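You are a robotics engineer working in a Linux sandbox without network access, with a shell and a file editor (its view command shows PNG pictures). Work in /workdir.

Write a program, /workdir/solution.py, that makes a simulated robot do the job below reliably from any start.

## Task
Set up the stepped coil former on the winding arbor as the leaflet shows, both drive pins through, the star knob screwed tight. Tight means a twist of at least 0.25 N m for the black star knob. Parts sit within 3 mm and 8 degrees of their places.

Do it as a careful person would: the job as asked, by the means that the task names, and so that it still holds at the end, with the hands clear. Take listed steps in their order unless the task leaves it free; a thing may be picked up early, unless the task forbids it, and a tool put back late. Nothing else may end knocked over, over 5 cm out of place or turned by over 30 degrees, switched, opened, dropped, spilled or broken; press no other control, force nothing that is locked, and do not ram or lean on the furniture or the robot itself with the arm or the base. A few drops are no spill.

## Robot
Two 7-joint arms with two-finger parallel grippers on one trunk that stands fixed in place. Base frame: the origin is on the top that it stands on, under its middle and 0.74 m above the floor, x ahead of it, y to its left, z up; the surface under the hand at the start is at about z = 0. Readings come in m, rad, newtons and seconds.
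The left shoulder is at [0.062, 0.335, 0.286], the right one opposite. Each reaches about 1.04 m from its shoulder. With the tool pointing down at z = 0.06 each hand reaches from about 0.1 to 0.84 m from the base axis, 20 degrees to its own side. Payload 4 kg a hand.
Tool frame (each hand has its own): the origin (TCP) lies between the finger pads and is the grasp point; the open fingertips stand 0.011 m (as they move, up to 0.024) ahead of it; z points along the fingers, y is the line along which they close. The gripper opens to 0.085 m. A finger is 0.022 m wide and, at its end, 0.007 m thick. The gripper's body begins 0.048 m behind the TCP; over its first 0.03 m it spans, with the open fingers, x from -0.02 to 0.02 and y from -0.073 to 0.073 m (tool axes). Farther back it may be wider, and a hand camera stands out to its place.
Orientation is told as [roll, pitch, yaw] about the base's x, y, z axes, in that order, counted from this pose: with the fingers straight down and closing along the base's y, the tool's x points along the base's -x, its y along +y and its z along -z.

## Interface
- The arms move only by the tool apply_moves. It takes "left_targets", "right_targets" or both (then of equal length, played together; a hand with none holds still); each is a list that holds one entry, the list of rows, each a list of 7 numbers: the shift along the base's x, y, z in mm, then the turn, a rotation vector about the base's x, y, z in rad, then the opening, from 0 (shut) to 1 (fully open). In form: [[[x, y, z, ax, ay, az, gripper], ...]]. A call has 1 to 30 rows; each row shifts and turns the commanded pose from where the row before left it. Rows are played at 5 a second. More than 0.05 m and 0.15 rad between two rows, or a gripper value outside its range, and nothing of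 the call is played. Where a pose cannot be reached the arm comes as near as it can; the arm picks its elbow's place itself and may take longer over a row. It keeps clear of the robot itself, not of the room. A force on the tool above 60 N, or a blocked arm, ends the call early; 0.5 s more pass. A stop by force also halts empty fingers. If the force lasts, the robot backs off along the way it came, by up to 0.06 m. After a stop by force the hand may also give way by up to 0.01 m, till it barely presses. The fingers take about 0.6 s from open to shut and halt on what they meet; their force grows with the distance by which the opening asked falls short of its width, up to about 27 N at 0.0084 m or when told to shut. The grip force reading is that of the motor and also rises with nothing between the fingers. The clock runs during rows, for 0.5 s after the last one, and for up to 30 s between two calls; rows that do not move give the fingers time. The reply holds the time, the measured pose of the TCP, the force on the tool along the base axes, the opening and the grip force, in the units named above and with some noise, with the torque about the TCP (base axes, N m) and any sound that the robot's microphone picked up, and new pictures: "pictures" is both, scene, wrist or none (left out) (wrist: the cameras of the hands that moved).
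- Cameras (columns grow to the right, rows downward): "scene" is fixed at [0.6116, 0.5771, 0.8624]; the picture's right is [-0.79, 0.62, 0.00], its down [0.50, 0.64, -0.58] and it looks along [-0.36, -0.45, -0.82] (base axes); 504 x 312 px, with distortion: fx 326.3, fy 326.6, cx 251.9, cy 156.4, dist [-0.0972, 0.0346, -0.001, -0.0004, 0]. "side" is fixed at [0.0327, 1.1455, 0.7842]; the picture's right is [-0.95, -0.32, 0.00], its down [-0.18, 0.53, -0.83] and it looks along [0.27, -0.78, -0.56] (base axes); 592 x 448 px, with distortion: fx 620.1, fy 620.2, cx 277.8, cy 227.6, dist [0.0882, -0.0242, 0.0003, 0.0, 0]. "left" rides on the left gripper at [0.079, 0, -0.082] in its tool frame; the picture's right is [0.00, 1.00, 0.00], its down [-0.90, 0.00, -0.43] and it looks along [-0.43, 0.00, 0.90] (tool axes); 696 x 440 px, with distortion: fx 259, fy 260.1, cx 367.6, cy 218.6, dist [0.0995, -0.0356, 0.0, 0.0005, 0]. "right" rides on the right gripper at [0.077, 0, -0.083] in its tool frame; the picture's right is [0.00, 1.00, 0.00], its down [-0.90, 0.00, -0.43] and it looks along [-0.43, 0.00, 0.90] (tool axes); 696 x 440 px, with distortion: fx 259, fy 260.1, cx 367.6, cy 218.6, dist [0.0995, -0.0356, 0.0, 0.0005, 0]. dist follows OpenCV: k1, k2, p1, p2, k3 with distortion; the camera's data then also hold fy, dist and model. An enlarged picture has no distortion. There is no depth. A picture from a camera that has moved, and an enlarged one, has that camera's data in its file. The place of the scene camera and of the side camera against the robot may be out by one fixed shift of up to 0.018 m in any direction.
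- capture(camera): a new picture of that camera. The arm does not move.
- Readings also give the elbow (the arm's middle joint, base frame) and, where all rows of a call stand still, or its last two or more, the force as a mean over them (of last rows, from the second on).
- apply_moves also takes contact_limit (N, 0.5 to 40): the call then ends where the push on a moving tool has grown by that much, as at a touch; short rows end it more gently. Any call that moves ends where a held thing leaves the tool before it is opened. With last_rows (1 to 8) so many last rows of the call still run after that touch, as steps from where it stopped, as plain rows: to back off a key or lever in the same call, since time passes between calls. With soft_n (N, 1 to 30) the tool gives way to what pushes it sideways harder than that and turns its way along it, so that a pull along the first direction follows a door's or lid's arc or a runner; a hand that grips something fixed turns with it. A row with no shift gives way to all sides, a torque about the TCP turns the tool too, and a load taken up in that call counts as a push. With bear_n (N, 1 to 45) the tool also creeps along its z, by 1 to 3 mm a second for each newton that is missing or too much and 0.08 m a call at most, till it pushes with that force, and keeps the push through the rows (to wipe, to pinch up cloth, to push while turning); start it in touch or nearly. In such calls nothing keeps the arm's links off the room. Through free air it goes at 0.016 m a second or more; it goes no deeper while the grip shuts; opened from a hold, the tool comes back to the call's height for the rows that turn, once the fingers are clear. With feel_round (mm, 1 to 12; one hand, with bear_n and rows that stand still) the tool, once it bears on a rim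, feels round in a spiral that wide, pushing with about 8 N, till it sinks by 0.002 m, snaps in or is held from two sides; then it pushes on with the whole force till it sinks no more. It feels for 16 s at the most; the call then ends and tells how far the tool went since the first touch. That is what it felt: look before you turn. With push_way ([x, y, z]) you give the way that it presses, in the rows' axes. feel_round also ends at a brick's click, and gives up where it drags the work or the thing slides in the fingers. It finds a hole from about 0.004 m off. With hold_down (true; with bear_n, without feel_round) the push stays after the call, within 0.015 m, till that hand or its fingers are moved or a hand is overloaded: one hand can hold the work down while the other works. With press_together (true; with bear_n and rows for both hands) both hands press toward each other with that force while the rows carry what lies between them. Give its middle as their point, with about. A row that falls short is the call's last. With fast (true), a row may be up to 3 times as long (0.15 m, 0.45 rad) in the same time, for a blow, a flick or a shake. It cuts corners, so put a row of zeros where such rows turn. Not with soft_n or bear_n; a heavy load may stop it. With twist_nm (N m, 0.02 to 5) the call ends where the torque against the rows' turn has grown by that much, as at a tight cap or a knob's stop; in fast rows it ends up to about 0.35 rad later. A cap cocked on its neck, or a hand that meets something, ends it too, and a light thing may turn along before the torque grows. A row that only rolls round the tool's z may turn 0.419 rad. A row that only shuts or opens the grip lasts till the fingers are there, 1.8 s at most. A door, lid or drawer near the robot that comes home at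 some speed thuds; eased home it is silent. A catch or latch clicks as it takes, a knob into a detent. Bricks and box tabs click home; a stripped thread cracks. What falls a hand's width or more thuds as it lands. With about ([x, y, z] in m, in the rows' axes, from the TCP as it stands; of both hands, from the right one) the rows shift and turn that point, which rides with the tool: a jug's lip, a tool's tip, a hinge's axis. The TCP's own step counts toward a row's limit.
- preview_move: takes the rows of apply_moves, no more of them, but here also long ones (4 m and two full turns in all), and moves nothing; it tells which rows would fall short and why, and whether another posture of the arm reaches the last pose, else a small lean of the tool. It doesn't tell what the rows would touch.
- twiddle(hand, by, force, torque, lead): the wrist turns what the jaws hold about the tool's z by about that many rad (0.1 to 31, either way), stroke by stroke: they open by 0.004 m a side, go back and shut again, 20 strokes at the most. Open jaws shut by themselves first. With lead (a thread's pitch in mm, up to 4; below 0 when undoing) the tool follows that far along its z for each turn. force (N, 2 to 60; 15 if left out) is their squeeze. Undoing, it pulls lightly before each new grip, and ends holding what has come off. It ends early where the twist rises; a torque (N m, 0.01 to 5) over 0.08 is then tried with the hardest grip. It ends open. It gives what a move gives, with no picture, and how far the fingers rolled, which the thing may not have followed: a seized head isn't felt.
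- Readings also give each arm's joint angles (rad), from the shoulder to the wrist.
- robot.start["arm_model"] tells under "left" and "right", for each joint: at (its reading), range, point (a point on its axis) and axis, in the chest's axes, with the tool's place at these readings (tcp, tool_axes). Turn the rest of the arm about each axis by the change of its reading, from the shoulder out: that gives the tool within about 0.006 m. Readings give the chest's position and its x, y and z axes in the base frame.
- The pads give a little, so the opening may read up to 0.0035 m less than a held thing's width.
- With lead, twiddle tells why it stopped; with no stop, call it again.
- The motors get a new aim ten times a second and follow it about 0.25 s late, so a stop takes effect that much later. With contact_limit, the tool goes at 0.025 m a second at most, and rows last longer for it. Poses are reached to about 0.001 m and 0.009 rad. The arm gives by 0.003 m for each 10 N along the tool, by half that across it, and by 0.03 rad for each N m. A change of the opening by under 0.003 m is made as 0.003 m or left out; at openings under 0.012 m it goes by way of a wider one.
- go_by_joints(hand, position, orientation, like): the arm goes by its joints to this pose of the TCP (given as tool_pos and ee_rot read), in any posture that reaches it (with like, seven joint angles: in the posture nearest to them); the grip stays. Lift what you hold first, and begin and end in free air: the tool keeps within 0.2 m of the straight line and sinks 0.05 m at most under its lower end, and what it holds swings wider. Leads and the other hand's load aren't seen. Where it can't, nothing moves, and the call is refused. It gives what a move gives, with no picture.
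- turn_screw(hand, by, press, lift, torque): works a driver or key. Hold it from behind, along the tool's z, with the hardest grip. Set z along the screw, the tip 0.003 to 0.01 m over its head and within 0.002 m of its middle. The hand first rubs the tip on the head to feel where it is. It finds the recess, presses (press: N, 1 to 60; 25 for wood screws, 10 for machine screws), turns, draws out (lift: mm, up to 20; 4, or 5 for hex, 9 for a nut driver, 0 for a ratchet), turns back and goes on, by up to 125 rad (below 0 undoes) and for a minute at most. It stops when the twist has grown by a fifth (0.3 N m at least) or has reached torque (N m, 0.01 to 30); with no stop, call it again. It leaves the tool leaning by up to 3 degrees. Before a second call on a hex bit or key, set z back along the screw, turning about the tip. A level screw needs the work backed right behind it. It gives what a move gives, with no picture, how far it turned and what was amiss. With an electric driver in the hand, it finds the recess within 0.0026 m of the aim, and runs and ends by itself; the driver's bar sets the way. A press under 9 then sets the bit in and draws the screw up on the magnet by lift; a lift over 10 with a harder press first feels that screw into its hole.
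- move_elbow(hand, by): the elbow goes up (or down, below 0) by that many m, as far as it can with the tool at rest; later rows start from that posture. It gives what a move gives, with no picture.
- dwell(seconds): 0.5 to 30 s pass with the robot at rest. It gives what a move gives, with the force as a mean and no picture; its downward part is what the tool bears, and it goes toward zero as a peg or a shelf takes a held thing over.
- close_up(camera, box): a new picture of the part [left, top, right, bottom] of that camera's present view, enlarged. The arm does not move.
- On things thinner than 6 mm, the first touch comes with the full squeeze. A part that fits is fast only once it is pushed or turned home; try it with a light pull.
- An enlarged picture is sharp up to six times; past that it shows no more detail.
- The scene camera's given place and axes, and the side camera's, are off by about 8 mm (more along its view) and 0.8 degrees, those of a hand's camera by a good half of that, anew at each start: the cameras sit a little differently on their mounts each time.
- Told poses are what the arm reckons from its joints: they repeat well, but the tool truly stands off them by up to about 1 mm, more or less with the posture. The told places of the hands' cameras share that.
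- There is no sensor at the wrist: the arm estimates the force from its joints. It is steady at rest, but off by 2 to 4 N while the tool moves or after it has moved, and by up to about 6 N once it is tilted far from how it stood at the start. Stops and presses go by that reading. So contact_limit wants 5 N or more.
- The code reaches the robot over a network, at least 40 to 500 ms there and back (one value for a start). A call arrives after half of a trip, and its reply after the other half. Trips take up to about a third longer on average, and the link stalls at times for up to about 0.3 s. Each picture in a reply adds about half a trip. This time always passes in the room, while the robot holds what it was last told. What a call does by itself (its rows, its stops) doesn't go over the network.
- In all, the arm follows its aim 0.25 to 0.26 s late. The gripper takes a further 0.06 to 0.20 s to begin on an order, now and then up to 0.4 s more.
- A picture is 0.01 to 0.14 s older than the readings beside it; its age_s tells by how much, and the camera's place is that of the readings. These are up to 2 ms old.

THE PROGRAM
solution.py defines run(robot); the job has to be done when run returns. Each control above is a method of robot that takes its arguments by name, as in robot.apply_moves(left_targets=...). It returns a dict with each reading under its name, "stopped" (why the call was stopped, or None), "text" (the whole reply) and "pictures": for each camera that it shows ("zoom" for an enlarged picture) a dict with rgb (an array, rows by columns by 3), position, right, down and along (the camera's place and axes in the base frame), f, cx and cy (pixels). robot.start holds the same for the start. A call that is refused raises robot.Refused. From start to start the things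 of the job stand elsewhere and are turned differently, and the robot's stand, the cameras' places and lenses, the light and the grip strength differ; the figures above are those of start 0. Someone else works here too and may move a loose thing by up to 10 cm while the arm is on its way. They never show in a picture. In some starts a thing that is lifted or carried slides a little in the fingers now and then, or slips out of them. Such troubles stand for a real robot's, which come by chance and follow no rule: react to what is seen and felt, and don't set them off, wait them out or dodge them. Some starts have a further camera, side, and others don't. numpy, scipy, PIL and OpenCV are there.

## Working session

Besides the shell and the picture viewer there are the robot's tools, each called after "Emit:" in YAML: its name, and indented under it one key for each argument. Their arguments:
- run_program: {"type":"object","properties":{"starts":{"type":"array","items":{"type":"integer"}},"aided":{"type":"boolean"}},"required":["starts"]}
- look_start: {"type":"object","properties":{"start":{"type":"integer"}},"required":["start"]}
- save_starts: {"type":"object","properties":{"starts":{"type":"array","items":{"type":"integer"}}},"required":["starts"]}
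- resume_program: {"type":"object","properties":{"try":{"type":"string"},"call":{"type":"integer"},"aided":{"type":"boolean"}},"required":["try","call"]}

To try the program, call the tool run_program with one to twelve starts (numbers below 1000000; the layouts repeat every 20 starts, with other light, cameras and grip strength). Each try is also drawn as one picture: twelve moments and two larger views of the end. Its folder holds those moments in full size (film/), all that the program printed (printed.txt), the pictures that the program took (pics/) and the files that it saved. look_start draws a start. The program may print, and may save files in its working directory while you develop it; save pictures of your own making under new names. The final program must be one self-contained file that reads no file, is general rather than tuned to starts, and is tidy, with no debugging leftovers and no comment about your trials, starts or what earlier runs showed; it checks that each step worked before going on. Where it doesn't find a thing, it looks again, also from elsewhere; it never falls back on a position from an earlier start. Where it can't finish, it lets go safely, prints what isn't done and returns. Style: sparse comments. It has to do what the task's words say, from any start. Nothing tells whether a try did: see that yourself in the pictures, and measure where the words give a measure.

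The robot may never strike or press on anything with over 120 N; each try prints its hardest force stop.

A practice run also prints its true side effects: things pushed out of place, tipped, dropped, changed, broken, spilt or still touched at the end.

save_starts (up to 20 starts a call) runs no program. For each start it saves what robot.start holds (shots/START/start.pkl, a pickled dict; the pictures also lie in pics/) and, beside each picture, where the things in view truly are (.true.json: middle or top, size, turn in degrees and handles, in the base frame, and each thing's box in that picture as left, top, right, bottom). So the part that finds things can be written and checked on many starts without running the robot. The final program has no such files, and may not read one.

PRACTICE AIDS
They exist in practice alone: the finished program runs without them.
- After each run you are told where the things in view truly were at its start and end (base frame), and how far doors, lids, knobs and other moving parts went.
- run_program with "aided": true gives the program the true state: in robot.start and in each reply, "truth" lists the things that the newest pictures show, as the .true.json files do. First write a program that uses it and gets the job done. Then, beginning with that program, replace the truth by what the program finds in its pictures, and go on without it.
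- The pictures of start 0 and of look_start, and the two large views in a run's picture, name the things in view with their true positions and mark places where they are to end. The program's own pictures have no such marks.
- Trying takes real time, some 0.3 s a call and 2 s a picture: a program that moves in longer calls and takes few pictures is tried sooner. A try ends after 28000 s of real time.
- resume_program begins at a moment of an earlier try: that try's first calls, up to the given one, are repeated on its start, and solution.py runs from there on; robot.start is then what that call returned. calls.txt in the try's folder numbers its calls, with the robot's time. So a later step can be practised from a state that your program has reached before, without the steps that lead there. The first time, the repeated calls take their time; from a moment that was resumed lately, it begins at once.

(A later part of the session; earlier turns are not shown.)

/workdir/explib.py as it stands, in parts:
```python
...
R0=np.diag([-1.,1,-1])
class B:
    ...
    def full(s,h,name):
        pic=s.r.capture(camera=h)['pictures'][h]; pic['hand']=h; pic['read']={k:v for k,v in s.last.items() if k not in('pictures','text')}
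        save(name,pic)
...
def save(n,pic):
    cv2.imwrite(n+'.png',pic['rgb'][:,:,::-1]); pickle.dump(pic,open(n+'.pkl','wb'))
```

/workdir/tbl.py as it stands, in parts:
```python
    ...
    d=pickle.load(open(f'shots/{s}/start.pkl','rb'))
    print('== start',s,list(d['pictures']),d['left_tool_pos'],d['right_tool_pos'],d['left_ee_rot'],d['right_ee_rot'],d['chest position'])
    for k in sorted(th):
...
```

View /workdir/v/a.png

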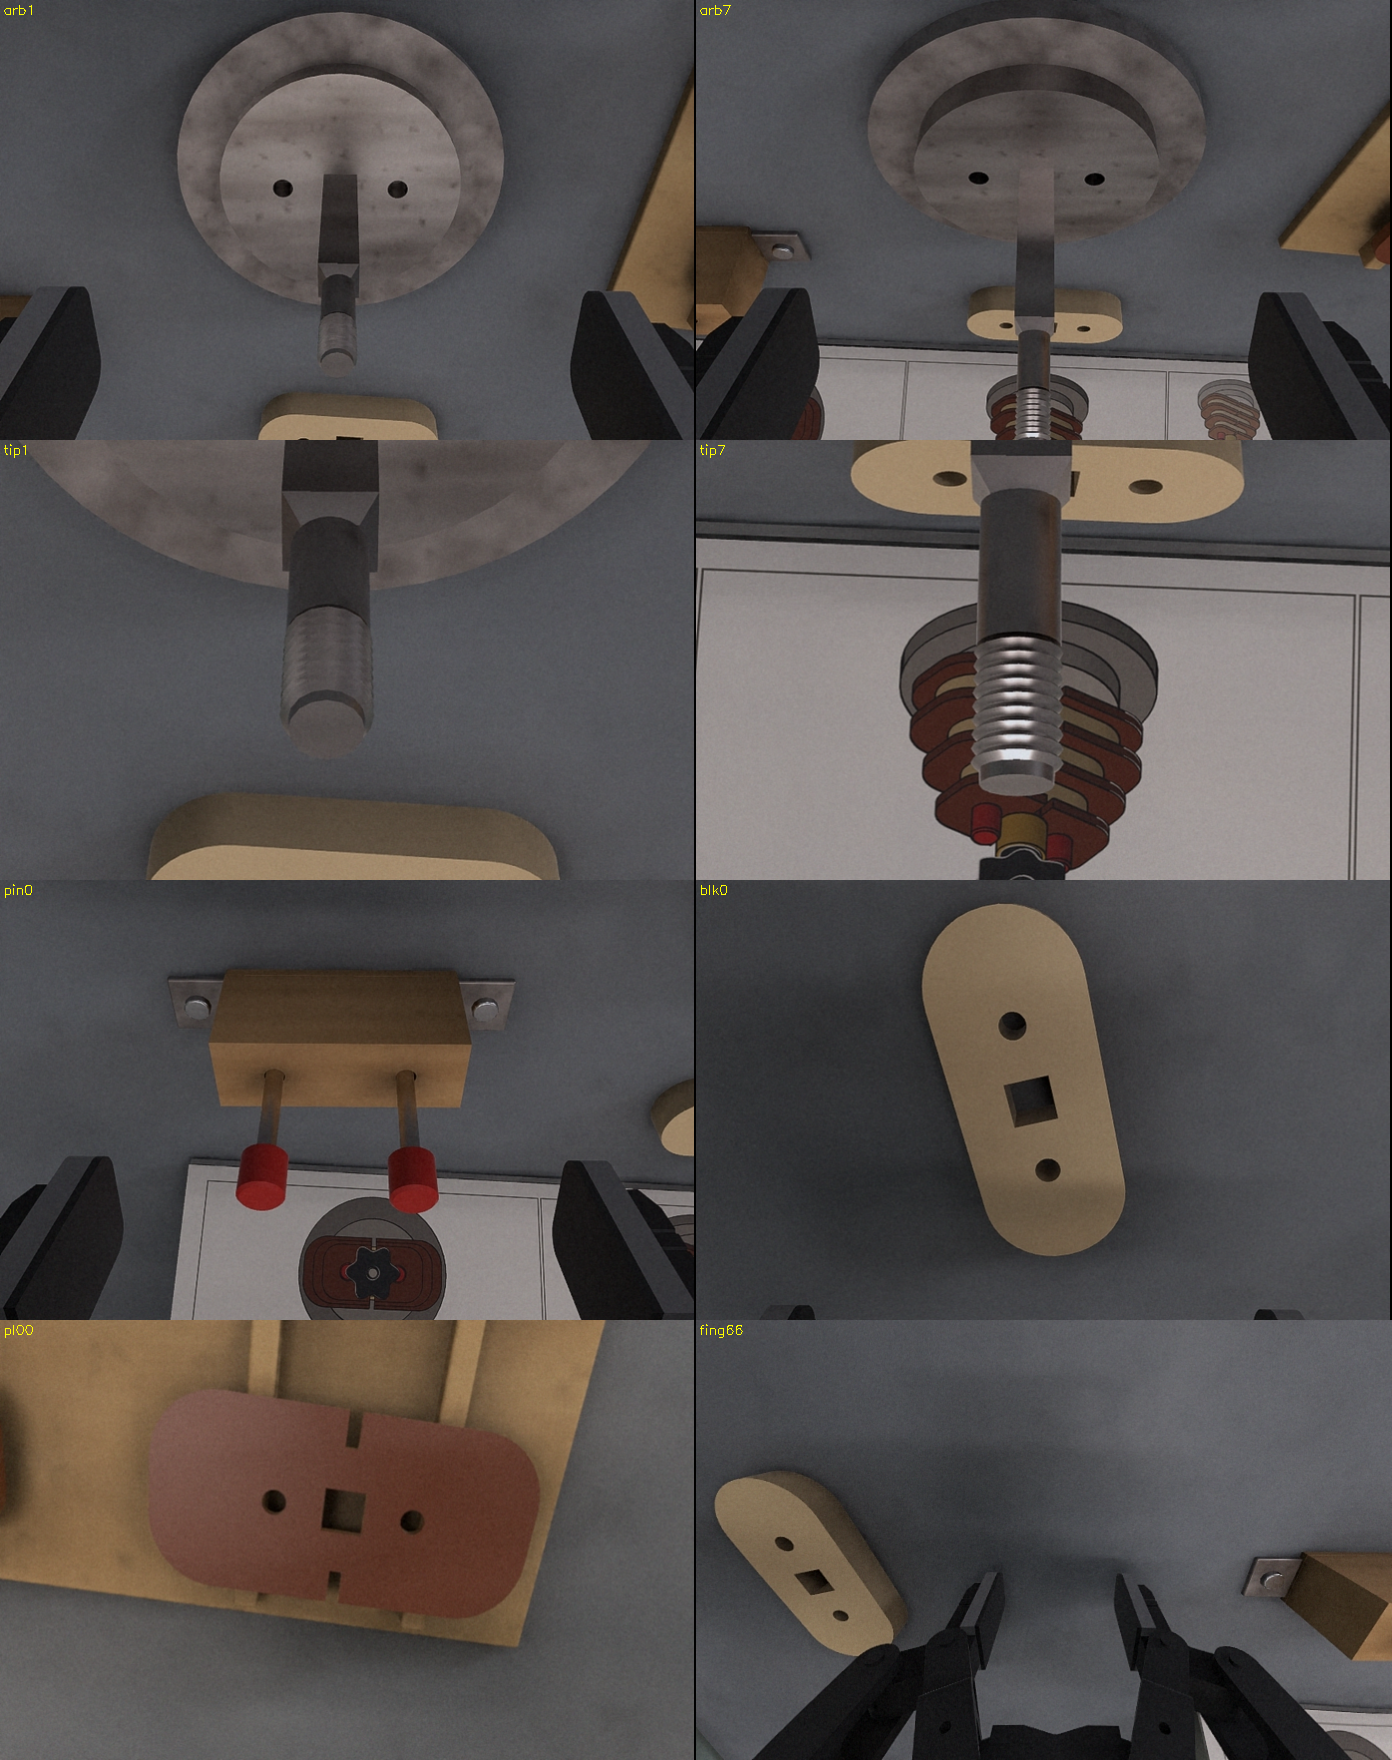

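```bash
cd /workdir; cat > geo.py <<'E'
import numpy as np, cv2, pickle
from scipy.spatial.transform import Rotation as Rot
from scipy.optimize import least_squares
from scipy.ndimage import map_coordinates, gaussian_filter
def load(f): return pickle.load(open(f,'rb'))
def campose(p,D):
    R=np.stack([p['right'],p['down'],p['along']],1); u,_,vt=np.linalg.svd(R); R=u@vt
    return p['position']+R@D[:3], R@Rot.from_rotvec(D[3:6]).as_matrix()
def proj(p,D,P):
    c,R=campose(p,D); q=(P-c)@R; x=q[:,:2]/q[:,2:]
    if 'dist' in p:
        k1,k2,p1,p2,k3=p['dist']; r2=(x**2).sum(1,keepdims=True); a,b=x[:,:1],x[:,1:]
        x=x*(1+k1*r2+k2*r2**2)+np.hstack([2*p1*a*b+p2*(r2+2*a*a),p1*(r2+2*b*b)+2*p2*a*b])
    return x*[p['f'],p.get('fy',p['f'])]+[p['cx'],p['cy']]
def rect(p,D,c,z,half,res,yaw=0):
    g=np.arange(-half,half+res/2,res); X,Y=np.meshgrid(g,g)
    cs,sn=np.cos(yaw),np.sin(yaw)
    P=np.stack([c[0]+cs*X.ravel()-sn*Y.ravel(),c[1]+sn*X.ravel()+cs*Y.ravel(),np.full(X.size,z)],1)
    uv=proj(p,D,P).astype(np.float32).reshape(*X.shape,2)
    return cv2.remap(p['rgb'],uv[...,0],uv[...,1],cv2.INTER_LINEAR)
def circle(c,r,z,n):
    a=np.arange(n)*2*np.pi/n
    return np.stack([c[0]+r*np.cos(a),c[1]+r*np.sin(a),np.full(n,z)],1),np.stack([-np.sin(a),np.cos(a),0*a],1)
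def line(a,b,n):
    a,b=np.array(a,float),np.array(b,float); t=(np.arange(n)+.5)/n
    return a+t[:,None]*(b-a),np.tile((b-a)/np.linalg.norm(b-a),(n,1))
def rrect(L,W,r,z,n=16):
    out=[]
    for k,(sx,sy) in enumerate([(1,1),(-1,1),(-1,-1),(1,-1)]):
        a=(k+(np.arange(n)+.5)/n)*np.pi/2
        out.append((np.stack([sx*(L/2-r)+r*np.cos(a),sy*(W/2-r)+r*np.sin(a),np.full(n,z)],1),np.stack([-np.sin(a),np.cos(a),0*a],1)))
    out+= [line((L/2-r,W/2,z),(-L/2+r,W/2,z),n),line((-L/2+r,-W/2,z),(L/2-r,-W/2,z),n)]
    return out
def square(a,z,n=6):
    h=a/2;k=h*.8
    return [line((h,-k,z),(h,k,z),n),line((k,h,z),(-k,h,z),n),line((-h,k,z),(-h,-k,z),n),line((-k,-h,z),(k,-h,z),n)]
def cat(l): return np.vstack([a for a,b in l]),np.vstack([b for a,b in l])
def place(m,x,y,yaw):
    R=Rot.from_euler('z',yaw).as_matrix(); return m[0]@R.T+[x,y,0],m[1]@R.T
def edges(p,D,m,rng):
    if 'sm' not in p: p['sm']=cv2.GaussianBlur(p['rgb'].astype(np.float32),(0,0),1.0)
    uv=proj(p,D,m[0]); t=proj(p,D,m[0]+1e-4*m[1])-uv; t/=np.linalg.norm(t,axis=1,keepdims=True); n=t[:,::-1]*[1,-1]
    s=np.arange(-rng-1,rng+1.01,.5); pr=0
    for o in (-2,0,2):
        g=(uv[:,None]+s[None,:,None]*n[:,None]+o*t[:,None]).astype(np.float32)
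        pr=pr+cv2.remap(p['sm'],g[...,0],g[...,1],cv2.INTER_CUBIC,borderMode=cv2.BORDER_REPLICATE)/3
    d=np.linalg.norm(pr[:,2:]-pr[:,:-2],axis=2); s=s[1:-1]
    k=d[:,1:-1].argmax(1)+1; i=np.arange(len(k)); a,b,c=d[i,k-1],d[i,k],d[i,k+1]
    off=s[k]+.25*np.clip((a-c)/(a-2*b+c-1e-9),-1,1)
    H,W=p['rgb'].shape[:2]
    ok=(b>3)&(b>=a)&(b>=c)&(uv[:,0]>4)&(uv[:,0]<W-5)&(uv[:,1]>4)&(uv[:,1]<H-5)
    return uv+off[:,None]*n,n,ok
def ba(x0,views,rngs=(25,15,8,4,3,2),prior=None):
    x=np.array(x0,float)
    for rng in rngs:
        ob=[edges(p,D,m,rng) for p,D,m in views(x)]
        def f(x):
            r=[(((proj(p,D,m[0])-e)*n).sum(1))[ok] for (p,D,m),(e,n,ok) in zip(views(x),ob)]
            if prior: r.append(prior(x))
            return np.concatenate(r)
        s=least_squares(f,x,loss='cauchy',f_scale=rng/5,x_scale=1e-3); x=s.x
    return x,s
def draw(p,D,m,s=1):
    im=cv2.resize(p['rgb'][:,:,::-1],None,fx=s,fy=s)
    for u in proj(p,D,m[0]): cv2.circle(im,tuple(np.round(((u+.5)*s-.5)*16).astype(int).tolist()),10,(0,255,0),-1,cv2.LINE_AA,4)
    return im
E
cat > g1.py <<'E'
from geo import *
np.set_printoptions(precision=3,suppress=True,linewidth=150)
d='runs/004_start0/'
A=[load(d+f'arb{k}.pkl') for k in range(9)]
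# holes first
obs=[]
for p in A:
    im=cv2.GaussianBlur(p['rgb'].astype(np.float32).mean(2),(0,0),1.5)
    bh=cv2.morphologyEx(im,cv2.MORPH_CLOSE,cv2.getStructuringElement(2,(31,31)))
    m=(im<bh*.5).astype(np.uint8); n,l,st,ce=cv2.connectedComponentsWithStats(m)
    uv=proj(p,np.zeros(6),np.array([[.32,.07,.022],[.32,.11,.022]]))
    ce=ce[st[:,4]>40]
    o=np.array([ce[np.linalg.norm(ce-u,axis=1).argmin()] for u in uv]); print((o-uv).ravel()); obs.append(o)
def f(x):
    P=np.array([[x[6],x[7]-x[9],x[8]],[x[6],x[7]+x[9],x[8]]])
    return np.concatenate([(proj(p,x[:6],P)-o).ravel() for p,o in zip(A,obs)])
s=least_squares(f,[0]*6+[.32,.09,.022,.02],loss='cauchy',x_scale=1e-3); print(s.x*1000,s.fun)
x0=list(s.x)+[0,.0035,.042,.062,.010]
def model(x): return place(cat([circle((x[9],0),x[11],x[8],24),circle((-x[9],0),x[11],x[8],24),circle((0,0),x[12],x[8],60),circle((0,0),x[13],x[14],60)]),x[6],x[7],np.pi/2+x[10])
x,s=ba(x0,lambda x:[(p,x[:6],model(x)) for p in A],rngs=(8,5,3,2))
print(x*1000,np.median(abs(s.fun)))
pickle.dump(x,open('x1.pkl','wb'))
cv2.imwrite('v/a.png',np.vstack([np.hstack([draw(A[i+j],x[:6],model(x))[:440] for j in (0,1)]) for i in (0,2,6)]))
E
python3 g1.py
```

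```text
[-6.708 -0.56  -0.792  1.927]
[-7.773 -3.804 -3.857 -3.001]
[-6.769 -3.741 -3.142 -0.287]
[ -7.217  -5.333  -1.85  -27.981]
[-8.628 -2.297 -3.694 -4.408]
[ -6.186 -28.721  -6.331  -6.042]
[-6.678 -2.548  0.741 -0.593]
[-6.022 -0.073 -2.695  1.057]
[-7.337 -4.119 -2.437 -3.358]
[  1.262  -2.187  -8.436 -18.052   4.047 -10.119 320.024  90.295  24.914  21.38 ] [ 0.12   0.317 -0.564 -0.887 -0.396 -0.642  0.604 -0.285  0.121 -0.407 -1.475  0.148  1.28   0.818 -4.867 27.152  1.545  0.345  0.11  -0.401 -0.505
 26.489  0.46  -0.071  0.222  0.274 -0.992 -0.328 -1.34   0.155 -0.313  0.203  0.28  -0.004  0.739  0.49 ]
[  0.818   0.138  -7.147  -9.204   5.841  -6.393 320.192  90.314  24.865  21.042  -0.174   3.565  44.076  62.112  12.711] 0.17900555529413104
```

```bash
cd /workdir; cat > g2.py <<'E'
from geo import *
np.set_printoptions(precision=3,suppress=True,linewidth=150)
d='runs/004_start0/'
x1=pickle.load(open('x1.pkl','rb'))
A=[load(d+f'arb{k}.pkl') for k in range(9)]
Bk=[load(d+f'blk{k}.pkl') for k in range(3)]
def am(x): return place(cat([circle((x[9],0),x[11],x[8],24),circle((-x[9],0),x[11],x[8],24),circle((0,0),x[12],x[8],60),circle((0,0),x[13],x[14],60)]),x[6],x[7],np.pi/2+x[10])
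def bm(y,z=.014): return place(cat(rrect(y[3],y[4],y[5],z)+square(y[6],z)+[circle((y[7],0),y[8],z,16),circle((-y[7],0),y[8],z,16)]),*y[:3])
D=x1[:6]
y,s=ba([.396,-.366,np.radians(13),.1,.042,.0205,.013,.021,.0035,.014],lambda y:[(p,D,bm(y,y[9])) for p in Bk],rngs=(10,6,3,2)); print('block',y*1000,np.median(abs(s.fun)))
x,s=ba(list(x1)+list(y[:9]),lambda x:[(p,x[:6],am(x)) for p in A]+[(p,x[:6],bm(x[15:])) for p in Bk],rngs=(3,2)); print(x*1000,np.median(abs(s.fun)))
D=x[:6]
ims=[draw(Bk[0],D,bm(x[15:]))[:440]]
# shank
T=[load(d+'tip1.pkl'),load(d+'tip7.pkl')]
for p in T+[A[7],A[1]]:
    im=p['rgb'][:,:,::-1].copy()
    for z in np.arange(.024,.121,.002):
        for hw in (.006,):
            u=proj(p,D,np.array([[x[6]-hw,x[7]-hw,z],[x[6]-.005,x[7]+.008,z]]))
            cv2.circle(im,tuple(u[0].round().astype(int).tolist()),1,(0,255,0),-1); cv2.circle(im,tuple(u[1].round().astype(int).tolist()),1,(0,255,255),-1)
            if round(z*1000)%10==0: cv2.putText(im,str(round(z*1000)),tuple((u[1]+[5,3]).round().astype(int).tolist()),0,.35,(0,255,255))
    ims.append(im[:440])
pickle.dump(x,open('x2.pkl','wb'))
# plates (left hand)
Pl=[[load(d+f'pl{k}{j}.pkl') for j in (0,1)] for k in range(3)]
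x0=[0]*6
for c,L,W in [((.382,.419),.116,.056),((.293,.432),.1,.05),((.361,.276),.084,.044)]: x0+=[*c,np.radians(-98),L,W,.38*W,.013,.021,.0035]
V=lambda x:[(p,x[:6],bm(x[6+9*k:15+9*k],.021)) for k in range(3) for p in Pl[k]]
x0=np.array(x0)
def fix(z): xx=x0.copy(); xx[:6]=z; return xx
z,s=ba(np.zeros(6),lambda z:V(fix(z)),rngs=(30,20,12,8,5))
xx,s=ba(fix(z),V,rngs=(8,5,3,2),prior=lambda x:x[:3]*300); print(xx[:6]*1000,'\n',xx[6:].reshape(3,9)*1000,np.median(abs(s.fun)))
ims.append(draw(*V(xx)[0])[:440])
for k in range(3):
    y=xx[6+9*k:]; im=rect(Pl[k][1],xx[:6],y[:2],.016,.058,.00025,y[2])[12:452,:,::-1]; c=np.zeros((440,696,3),np.uint8); c[:,:im.shape[1]]=im
    for t in range(-50,51,10): cv2.line(c,(232+t*4,0),(232+t*4,10),(0,255,0)); cv2.putText(c,str(t),(222+t*4,22),0,.35,(0,255,0))
    ims.append(c)
ims.append(ims[0]*0)
cv2.imwrite('v/a.png',np.vstack([np.hstack(ims[i:i+2]) for i in (1,5,7)]))
E
python3 g2.py
```

```text
block [ 396.281 -366.437  231.055  100.088   42.126   20.592   12.505   21.018    3.6     17.11 ] 0.1994955529795107
[   1.076   -0.272   -7.194  -10.417    4.896   -6.077  320.161   90.329   24.679   21.063   -0.758    3.568   44.111   62.154   12.559  397.007
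 -366.465  230.372  101.832   42.847   20.874   12.704   21.364    3.657] 0.19902457974411303
[  -37.111    91.032    -0.534     8.2     592.721 -1227.707] 
 [[ 432.567  418.193 -348.883  139.831   67.64    24.434   14.875   25.358    4.198]
 [ 343.508  429.804 -349.336  120.446   60.399   20.692   14.913   25.316    4.268]
 [ 412.411  272.83  -349.04   101.255   53.313   17.164   14.964   25.324    4.318]] 0.2124041555104264
```

View /workdir/v/a.png

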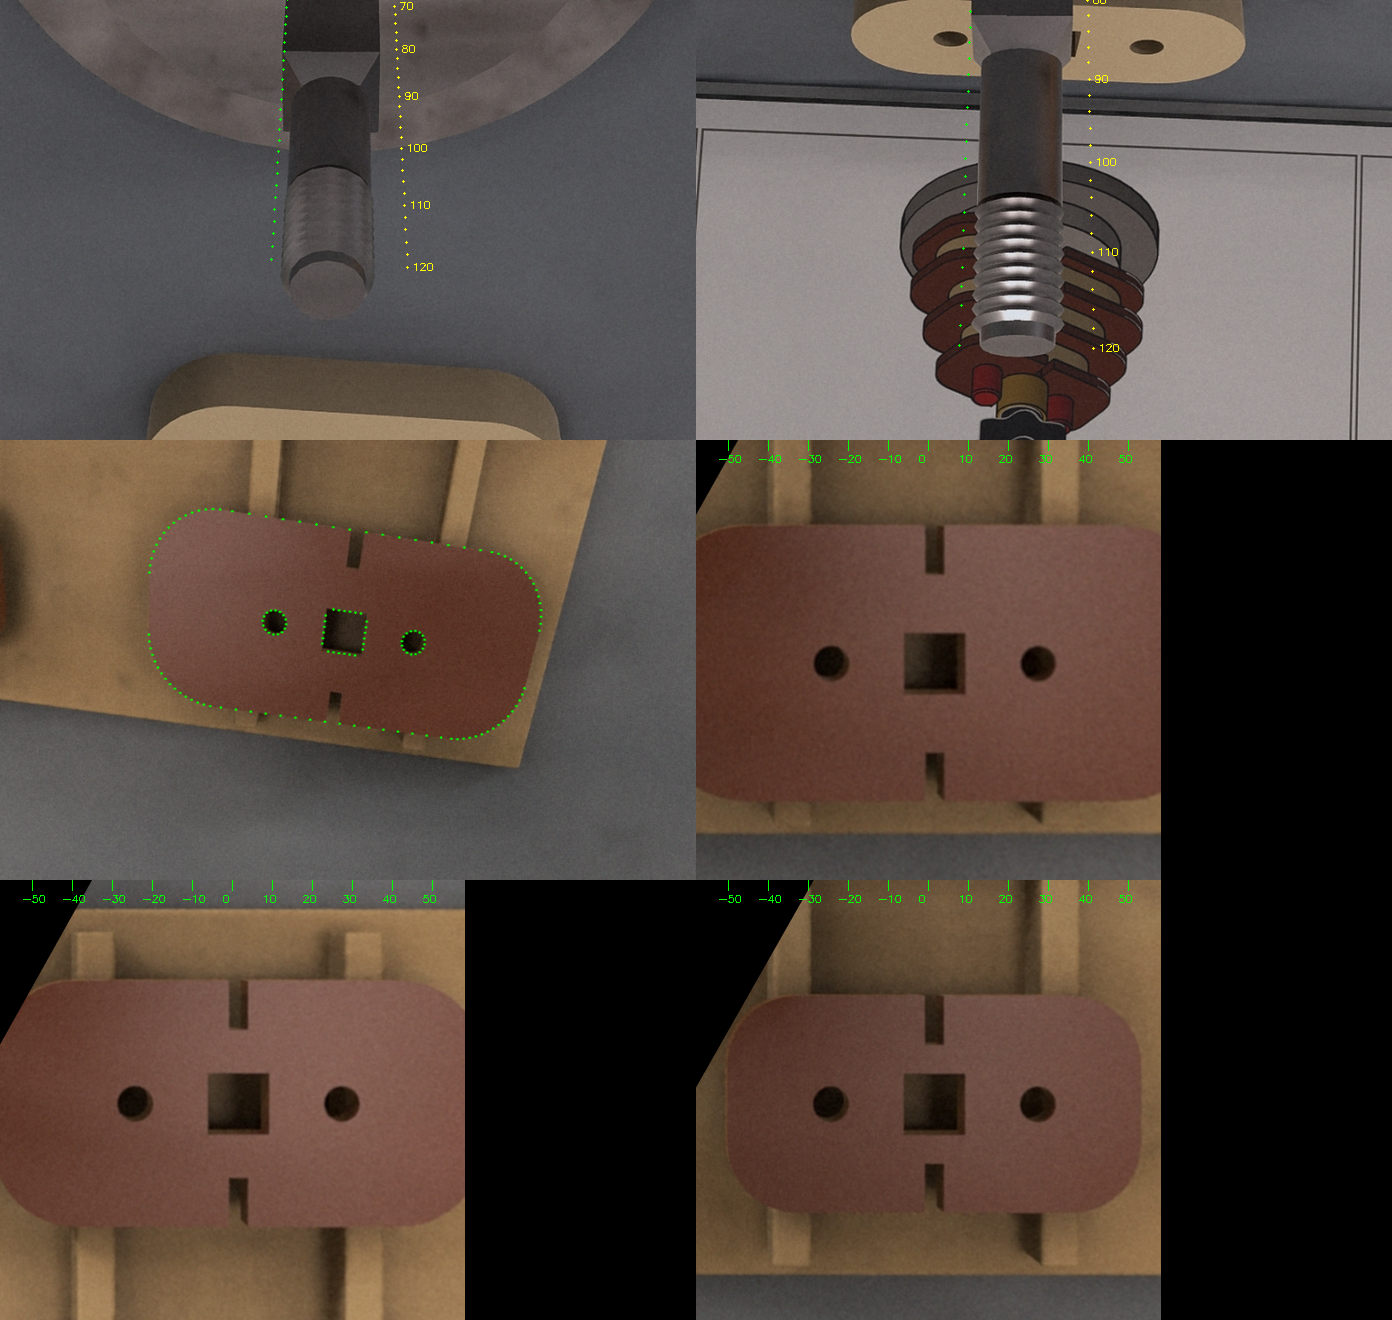

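```bash
cd /workdir; cat > g3.py <<'E'
from geo import *
np.set_printoptions(precision=2,suppress=True,linewidth=170)
d='runs/004_start0/'
x2=pickle.load(open('x2.pkl','rb'))
A=[load(d+f'arb{k}.pkl') for k in range(9)]
Bk=[load(d+f'blk{k}.pkl') for k in range(3)]
def am(x,zf=.022): return place(cat([circle((.021,0),.00355,zf,24),circle((-.021,0),.00355,zf,24),circle((0,0),.044,zf,60),circle((0,0),.062,zf-.012,60)]),x[0],x[1],np.pi/2+x[2])
def bm(y,z=.014): return place(cat(rrect(.1,.042,.0205,z)+square(.0125,z)+[circle((.021,0),.0036,z,16),circle((-.021,0),.0036,z,16)]),*y[:3])
x0=list(x2[:6])+[.32,.09,0]+list(x2[15:18])+[.0246,.017]
x,s=ba(x0,lambda x:[(p,x[:6],am(x[6:],x[12])) for p in A]+[(p,x[:6],bm(x[9:],x[13])) for p in Bk],rngs=(8,5,3,2)); print(x*1000,np.median(abs(s.fun)))
x,s=ba(x,lambda x:[(p,x[:6],am(x[6:],x[12])) for p in A]+[(p,x[:6],bm(x[9:],x[13])) for p in Bk],rngs=(8,5,3,2),prior=lambda x:np.full(300,(x[13]-.014)*1e3)); print(x*1000,np.median(abs(s.fun)))
D=x[:6]; pickle.dump(x,open('x3.pkl','wb'))
for p in A+Bk:
    m=am([.32,.09,0]) if any(p is a for a in A) else bm(x[9:])
    Di,s=ba(D,lambda z:[(p,z,m)],rngs=(5,3,2))
    c,R=campose(p,Di); c0,R0=campose(p,D)
    P=m[0].mean(0); app=c0+R0@R.T@(P-c)
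    print(Di*1000,'apparent shift',(app-P)*1000,'rot',Rot.from_matrix(R0@R.T).as_rotvec()*1000,np.median(abs(s.fun)).round(2))
ims=[]
for p in [load(d+'tip7.pkl'),A[7],load(d+'pin0.pkl'),load(d+'pin2.pkl')]:
    if len(ims)<2: X,Y=x[6]-.005,x[7]
    else: X,Y=.4-.007,-.085
    yy,zz=np.meshgrid(np.arange(-.06,.06,.0002),np.arange(.125,0,-.0002))
    uv=proj(p,D,np.stack([np.full(yy.size,X),Y+yy.ravel(),zz.ravel()],1)).astype(np.float32).reshape(*yy.shape,2)
    im=cv2.remap(p['rgb'],uv[...,0],uv[...,1],cv2.INTER_CUBIC)[:,:,::-1].copy()
    for z in range(0,125,5): cv2.line(im,(250,625-z*5),(258 if z%10 else 265,625-z*5),(0,255,0)); cv2.putText(im,str(z),(220,629-z*5),0,.35,(0,255,0))
    ims.append(im)
cv2.imwrite('v/a.png',np.hstack([ims[0][:,200:400],ims[1][:,200:400],ims[2]]))
E
python3 g3.py
```

```text
[   1.23    0.06   -6.75   -9.19    4.24   -5.57  320.18   90.34   -1.35  396.31 -366.31  229.91   24.74   17.03] 0.16873973795604752
[   1.23   -1.27   -4.09   -9.52    4.3    -6.12  320.18   90.31   -0.86  396.32 -366.32  230.31   21.83   14.03] 0.1604487057820294
[ 1.25 -1.09 -3.99 -7.93  3.1  -7.12] apparent shift [0.17 0.32 0.11] rot [ 1.52 -1.59 -0.38] 0.07
[ 1.25 -0.96 -4.1  -8.18  3.21 -7.88] apparent shift [0.03 0.26 0.01] rot [ 1.76 -1.33 -1.12] 0.06
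[ 0.88 -1.06 -4.3  -7.68  5.28 -6.38] apparent shift [ 0.09  0.34 -0.09] rot [ 1.14 -1.64 -0.67] 0.08
[ 0.86 -1.23 -4.82 -9.87  7.01 -6.71] apparent shift [ 0.32  0.19 -0.7 ] rot [-0.33 -2.18 -1.71] 0.09
[ 1.6  -1.   -3.97 -9.02  1.42 -7.32] apparent shift [0.24 0.37 0.04] rot [ 1.27 -2.88  0.17] 0.06
[  1.81  -1.    -4.11 -10.3    2.01  -8.37] apparent shift [ 0.01  0.43 -0.22] rot [ 0.79 -3.04 -1.04] 0.09
[ 1.13 -0.73 -4.21 -7.33  4.14 -7.34] apparent shift [ 0.24  0.27 -0.25] rot [ 0.67 -2.19 -1.04] 0.09
[ 1.09 -1.74 -4.67 -6.61  2.21 -9.28] apparent shift [1.17 0.65 0.52] rot [ 3.8  -2.88 -0.34] 0.13
[ 0.98 -0.11 -4.05 -7.59  4.06 -7.08] apparent shift [-0.66  0.36 -0.13] rot [ 0.4  -1.92 -0.92] 0.06
[ 1.01 -1.29 -4.11 -9.65  5.77 -5.44] apparent shift [ 0.   -0.04 -0.01] rot [-1.62  0.12 -0.02] 0.06
[  1.22  -1.71  -3.92 -11.42   3.97  -5.04] apparent shift [-0.03  0.05  0.22] rot [-0.83  1.72  1.12] 0.06
[ 1.59 -0.41 -4.35 -4.79  2.5  -6.01] apparent shift [ 0.02 -0.12 -0.23] rot [-3.82 -3.21  0.88] 0.05
```

View /workdir/v/a.png

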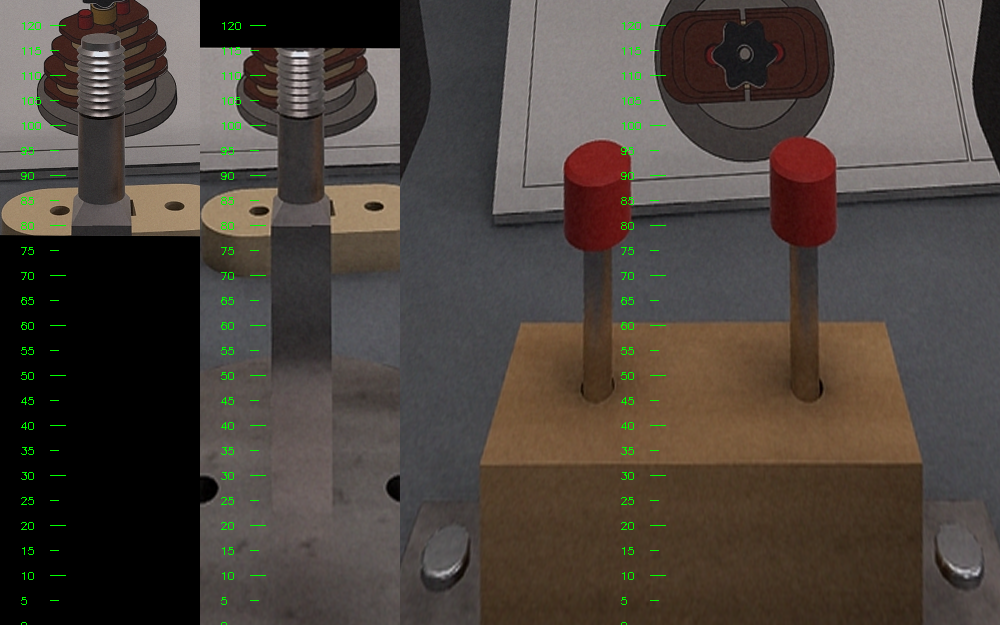

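```bash
cd /workdir; cat > g4.py <<'E'
from geo import *
ims=[]
for s,c in [(12,'scene'),(19,'scene'),(7,'scene'),(1,'scene'),(3,'side'),(9,'side'),(14,'side'),(17,'scene')]:
    d=load(f'shots/{s}/start.pkl'); p=d['pictures'][c]
    im=cv2.resize(p['rgb'][:,:,::-1],None,fx=696/p['rgb'].shape[1],fy=696/p['rgb'].shape[1]); k=696/p['rgb'].shape[1]
    def L(P,col):
        u=(proj(p,np.zeros(6),np.array(P,float))*k).astype(np.int32); cv2.polylines(im,[u],False,col,1)
    L([[0,0,z] for z in np.linspace(0,.9,10)],(0,255,0))
    for z in np.arange(0,.91,.1): L([[-.01,0,z],[.01,0,z]],(0,255,0))
    L([[x,0,0] for x in np.linspace(-.2,.2,10)],(0,0,255))
    for x in (-.2,-.1,0,.1,.2): L([[x,-.01,0],[x,.01,0]],(0,0,255))
    for y in (-.33,.33): L([[.06,y,0],[.06,y,.286]],(255,0,0))
    ay={12:-.06,19:-.06,7:-.01,1:.04,3:-.11,9:-.01,14:-.11,17:.04}[s]; ax={12:.37,14:.37,17:.37}.get(s,.32)
    L([[x,ay-.6,0] for x in np.linspace(0,ax+.38,10)]+[[ax+.38,y,0] for y in np.linspace(ay-.6,ay+.6,10)],(0,255,255))
    c=np.zeros((440,696,3),np.uint8); c[:min(440,im.shape[0])]=im[:440]; ims.append(c)
cv2.imwrite('v/a.png',np.vstack([np.hstack(ims[i:i+2]) for i in (0,2,4,6)]))
E
python3 g4.py
```

```text
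(no output)
```

View /workdir/v/a.png

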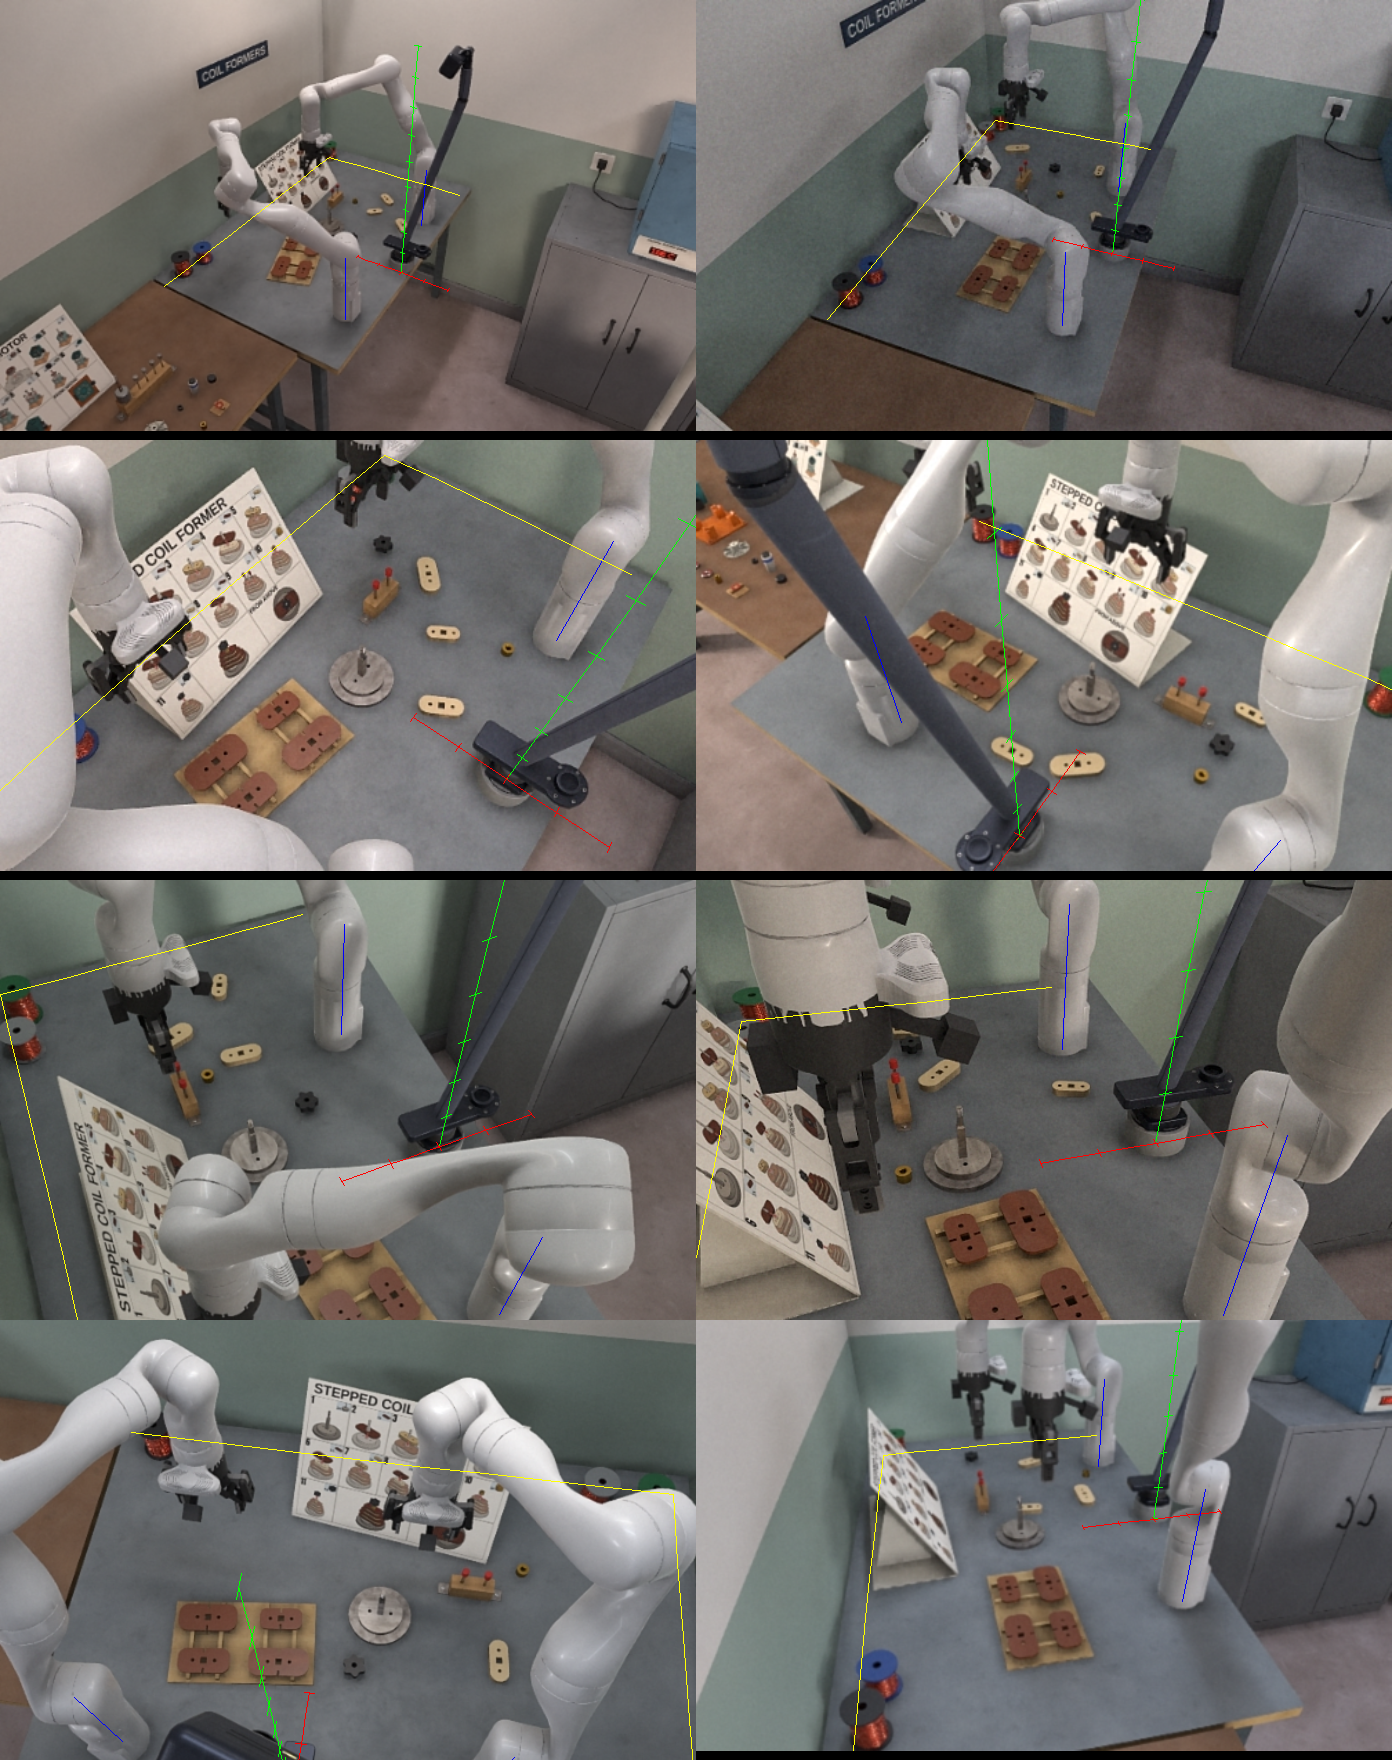

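```bash
cd /workdir; cat > kin.py <<'E'
import numpy as np
from scipy.spatial.transform import Rotation as Rot
DOWN=np.diag([-1.,1,-1])
SIDE={'right':1,'left':-1}
def Rz(a): return Rot.from_euler('z',a).as_matrix()
def Ry(a): return Rot.from_euler('y',a).as_matrix()
def wrap(a): return (a+np.pi)%(2*np.pi)-np.pi
class Kin:
    def __init__(s,start,h):
        m=start['arm_model'][h]; s.h=h; s.s=SIDE[h]
        c=np.array(start['chest position'])
        s.at=np.array(m['at']); s.pt=np.array(m['point'])+c; s.ax=np.array(m['axis']); s.ax/=np.linalg.norm(s.ax,axis=1,keepdims=True)
        s.tcp=np.array(m['tcp'])+c; s.Rt=np.array(m['tool_axes']).T; s.rng=np.array(m['range'])
    def fk(s,q):
        R=np.eye(3); t=np.zeros(3); P=[];A=[]
        Rs=Rot.from_rotvec(s.ax*(q-s.at)[:,None]).as_matrix()
        for i in range(7):
            P.append(R@s.pt[i]+t); A.append(R@s.ax[i])
            t=t+R@(s.pt[i]-Rs[i]@s.pt[i]); R=R@Rs[i]
        return R@s.tcp+t,R@s.Rt,np.array(P),np.array(A)
    def seed(s,p,R):
        S=np.array([.06,-.33*s.s,.2857]); W=p-.31*R[:,2]-S; d=np.linalg.norm(W); a,b=.421,.3146
        q4=np.pi-np.arccos(np.clip((a*a+b*b-d*d)/(2*a*b),-1,1))
        q2=np.pi/2-np.arcsin(W[2]/d)-np.arccos(np.clip((a*a+d*d-b*b)/(2*a*d),-1,1))
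        az=np.arctan2(W[1],W[0]); M=(Rz(az)@Ry(q2+q4)).T@R
        q5,q6,q7=Rot.from_matrix(M).as_euler('ZYZ')
        return np.array([s.s*az,q2,0,q4,-s.s*q5,q6,s.s*wrap(np.pi-q7)])
    def ik(s,p,R,q=None,free3=False):
        q=s.seed(p,R) if q is None else q.copy(); idx=list(range(7)) if free3 else [0,1,3,4,5,6]
        for _ in range(30):
            t,Q,P,A=s.fk(q); e=np.r_[p-t,Rot.from_matrix(R@Q.T).as_rotvec()*.3]
            if np.linalg.norm(e)<2e-4: return q
            J=np.vstack([np.cross(A,t-P).T,A.T*.3])[:,idx]
            q[idx]+=J.T@np.linalg.solve(J@J.T+1e-5*np.eye(6),e)
        return None
E
python3 - <<'E'
import sys; sys.path.insert(0,'/workdir')
from kin import *
import pickle
np.set_printoptions(precision=3,suppress=True,linewidth=170)
for st in (0,7):
  d=pickle.load(open(f'/workdir/shots/{st}/start.pkl','rb'))
  for h in('left','right'):
    k=Kin(d,h); t,R,P,A=k.fk(np.zeros(7)); print(t,R.ravel(),'\n',P.ravel(),'\n',A.ravel())
    p=np.array([.35,0,.1]); R=Rot.from_euler('xyz',[.2,.3,-1.]).as_matrix()@DOWN
    print(k.seed(p,R),k.ik(p,R))
    pic=d['pictures'][h]; print('cam',k.Rt.T@(pic['position']-k.tcp),k.Rt.T@pic['along'],k.Rt.T@pic['right'])
E
```

```text
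[0.06  0.329 1.33 ] [-1. -0.  0.  0. -1.  0.  0.  0.  1.] 
 [0.06  0.33  0.157 0.06  0.335 0.286 0.06  0.342 0.496 0.06  0.335 0.706 0.06  0.329 0.915 0.06  0.329 1.021 0.06  0.329 1.188] 
 [ 0.  0. -1.  0.  1.  0.  0. -0.  1.  0.  1.  0.  0.  0.  1.  0.  1. -0.  0.  0.  1.]
[0.992 0.745 0.    1.535 0.22  1.169 3.062] [0.989 0.746 0.    1.534 0.221 1.168 3.064]
cam [ 0.079  0.    -0.082] [-0.431  0.001  0.902] [ 0.001  1.    -0.   ]
[ 0.06  -0.329  1.33 ] [-1. -0.  0.  0. -1.  0.  0.  0.  1.] 
 [ 0.06  -0.33   0.157  0.06  -0.335  0.286  0.06  -0.342  0.496  0.06  -0.335  0.707  0.06  -0.329  0.915  0.06  -0.329  1.021  0.06  -0.329  1.188] 
 [ 0.  0.  1.  0.  1.  0.  0. -0. -1.  0.  1.  0.  0.  0. -1.  0.  1. -0. -0. -0. -1.]
[ 0.657  0.486  0.     2.102 -0.731  0.418  2.109] [ 0.654  0.488  0.     2.102 -0.734  0.418  2.114]
cam [ 0.077  0.    -0.084] [-0.431  0.001  0.902] [ 0.001  1.    -0.001]
[0.06  0.329 1.33 ] [-1. -0.  0.  0. -1. -0.  0. -0.  1.] 
 [0.06  0.33  0.158 0.06  0.335 0.286 0.06  0.342 0.496 0.06  0.336 0.707 0.06  0.329 0.915 0.06  0.329 1.021 0.06  0.329 1.188] 
 [ 0.  0. -1.  0.  1.  0.  0.  0.  1.  0.  1.  0.  0. -0.  1.  0.  1.  0.  0. -0.  1.]
[0.992 0.745 0.    1.535 0.22  1.169 3.062] [0.99  0.747 0.    1.534 0.221 1.168 3.064]
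cam [ 0.077 -0.    -0.083] [-0.429 -0.001  0.903] [-0.001  1.     0.001]
[ 0.06  -0.328  1.331] [-1. -0. -0.  0. -1.  0. -0.  0.  1.] 
 [ 0.06  -0.33   0.158  0.06  -0.335  0.286  0.06  -0.342  0.496  0.06  -0.335  0.707  0.06  -0.329  0.915  0.06  -0.329  1.021  0.06  -0.328  1.188] 
 [ 0.  0.  1.  0.  1.  0. -0. -0. -1.  0.  1. -0.  0. -0. -1.  0.  1. -0.  0. -0. -1.]
[ 0.657  0.486  0.     2.102 -0.731  0.418  2.109] [ 0.654  0.488  0.     2.102 -0.735  0.418  2.115]
cam [ 0.077 -0.    -0.084] [-0.429 -0.001  0.903] [-0.001  1.     0.001]
```

```bash
cd /workdir; cat explib.py kin.py > solution.py; cat >> solution.py <<'E'
np.set_printoptions(precision=3,suppress=True,linewidth=170)
def pose(yaw,pitch=0): return Rz(yaw)@Ry(pitch)@DOWN
def run(robot):
    K={h:Kin(robot.start,h) for h in SIDE}; last=[robot.start]
    def J(h,p,R):
        q=K[h].seed(np.array(p),R); t0=last[0]['t']; w=time.time()
        try: r=robot.go_by_joints(hand=h,position=list(p),orientation=Rot.from_matrix(R@DOWN).as_euler('xyz').tolist(),like=q.tolist())
        except robot.Refused as e: print('refused',h,p,e); return
        last[0]=r; print('J',h,p,'dt',round(r['t']-t0,1),'wall',round(time.time()-w,1),r[h+'_tool_pos'],q,r[h+'_joint angles'],r['stopped'],[k for k in r if not k.startswith(('left_','right_','chest'))])
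    def pv(h,poses,n=4):
        r=last[0]; p=np.array(r[h+'_tool_pos']); R=Rot.from_euler('xyz',r[h+'_ee_rot']).as_matrix()@DOWN; rows=[]
        for P,Q in poses:
            rows.append([*((np.array(P)-p)*1000),*Rot.from_matrix(Q@R.T).as_rotvec(),.6]); p,R=np.array(P),Q
        w=time.time(); t=robot.preview_move(**{h+'_targets':[np.array(rows).tolist()]})['text']
        return t.replace(' hand would fall short','')[:170]+f' [{time.time()-w:.1f}s]'
    J('left',(.3,.5,.3),pose(1.57))
    J('right',(.32,0,.25),pose(-1.57))
    r=robot.close_up(camera='side',box=[200,0,400,160]); save('g0',r['pictures']['zoom'])
    J('right',(.32,0,.25),pose(-2.8))
    r=robot.close_up(camera='side',box=[200,0,400,160]); save('g1',r['pictures']['zoom'])
    J('right',(.32,0,.2),pose(0))
    r=robot.close_up(camera='side',box=[200,0,400,200]); save('g2',r['pictures']['zoom'])
    r=robot.move_elbow(hand='right',by=-.03); print(r['right_joint angles'],r['t']); r=robot.move_elbow(hand='right',by=.1); print(r['right_joint angles'],r['text']); last[0]=r
    # own shoulder
    for z in (.03,.1,.16,.22,.3):
        for dy in (-.5,-1.0,-1.57,-3.14):
            J('right',(.4,-.28,.2),pose(.15+dy)) if z==.03 else None
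            if z==.03:
                for zz in (.03,.1,.16,.22,.3):
                    print('own',dy,zz,pv('right',[((.4,-.28,zz),pose(.15+dy)),((.06,-.33,zz),pose(.15+dy))]))
    J('right',(.33,-.38,.3),pose(-1.57))
    for dy in (0.5,1.57,3.14,4.7):
        yaw=-1.2+dy
        J('left',(.25,.0,.2),pose(yaw))
        for zz in (.03,.1,.2,.3):
            print('mast',dy,zz,pv('left',[((.25,0,zz),pose(yaw)),((0,0,zz),pose(yaw))]))
        for zz in (.03,.1,.2):
            print('rbase',dy,zz,pv('left',[((.2,-.13,zz),pose(yaw)),((.06,-.33,zz),pose(yaw))]))
        print('knob',dy,pv('left',[((.2,-.13,.1),pose(yaw)),((.074,-.204,.1),pose(yaw)),((.074,-.204,.03),pose(yaw))]))
E
```

```text
(no output)
```

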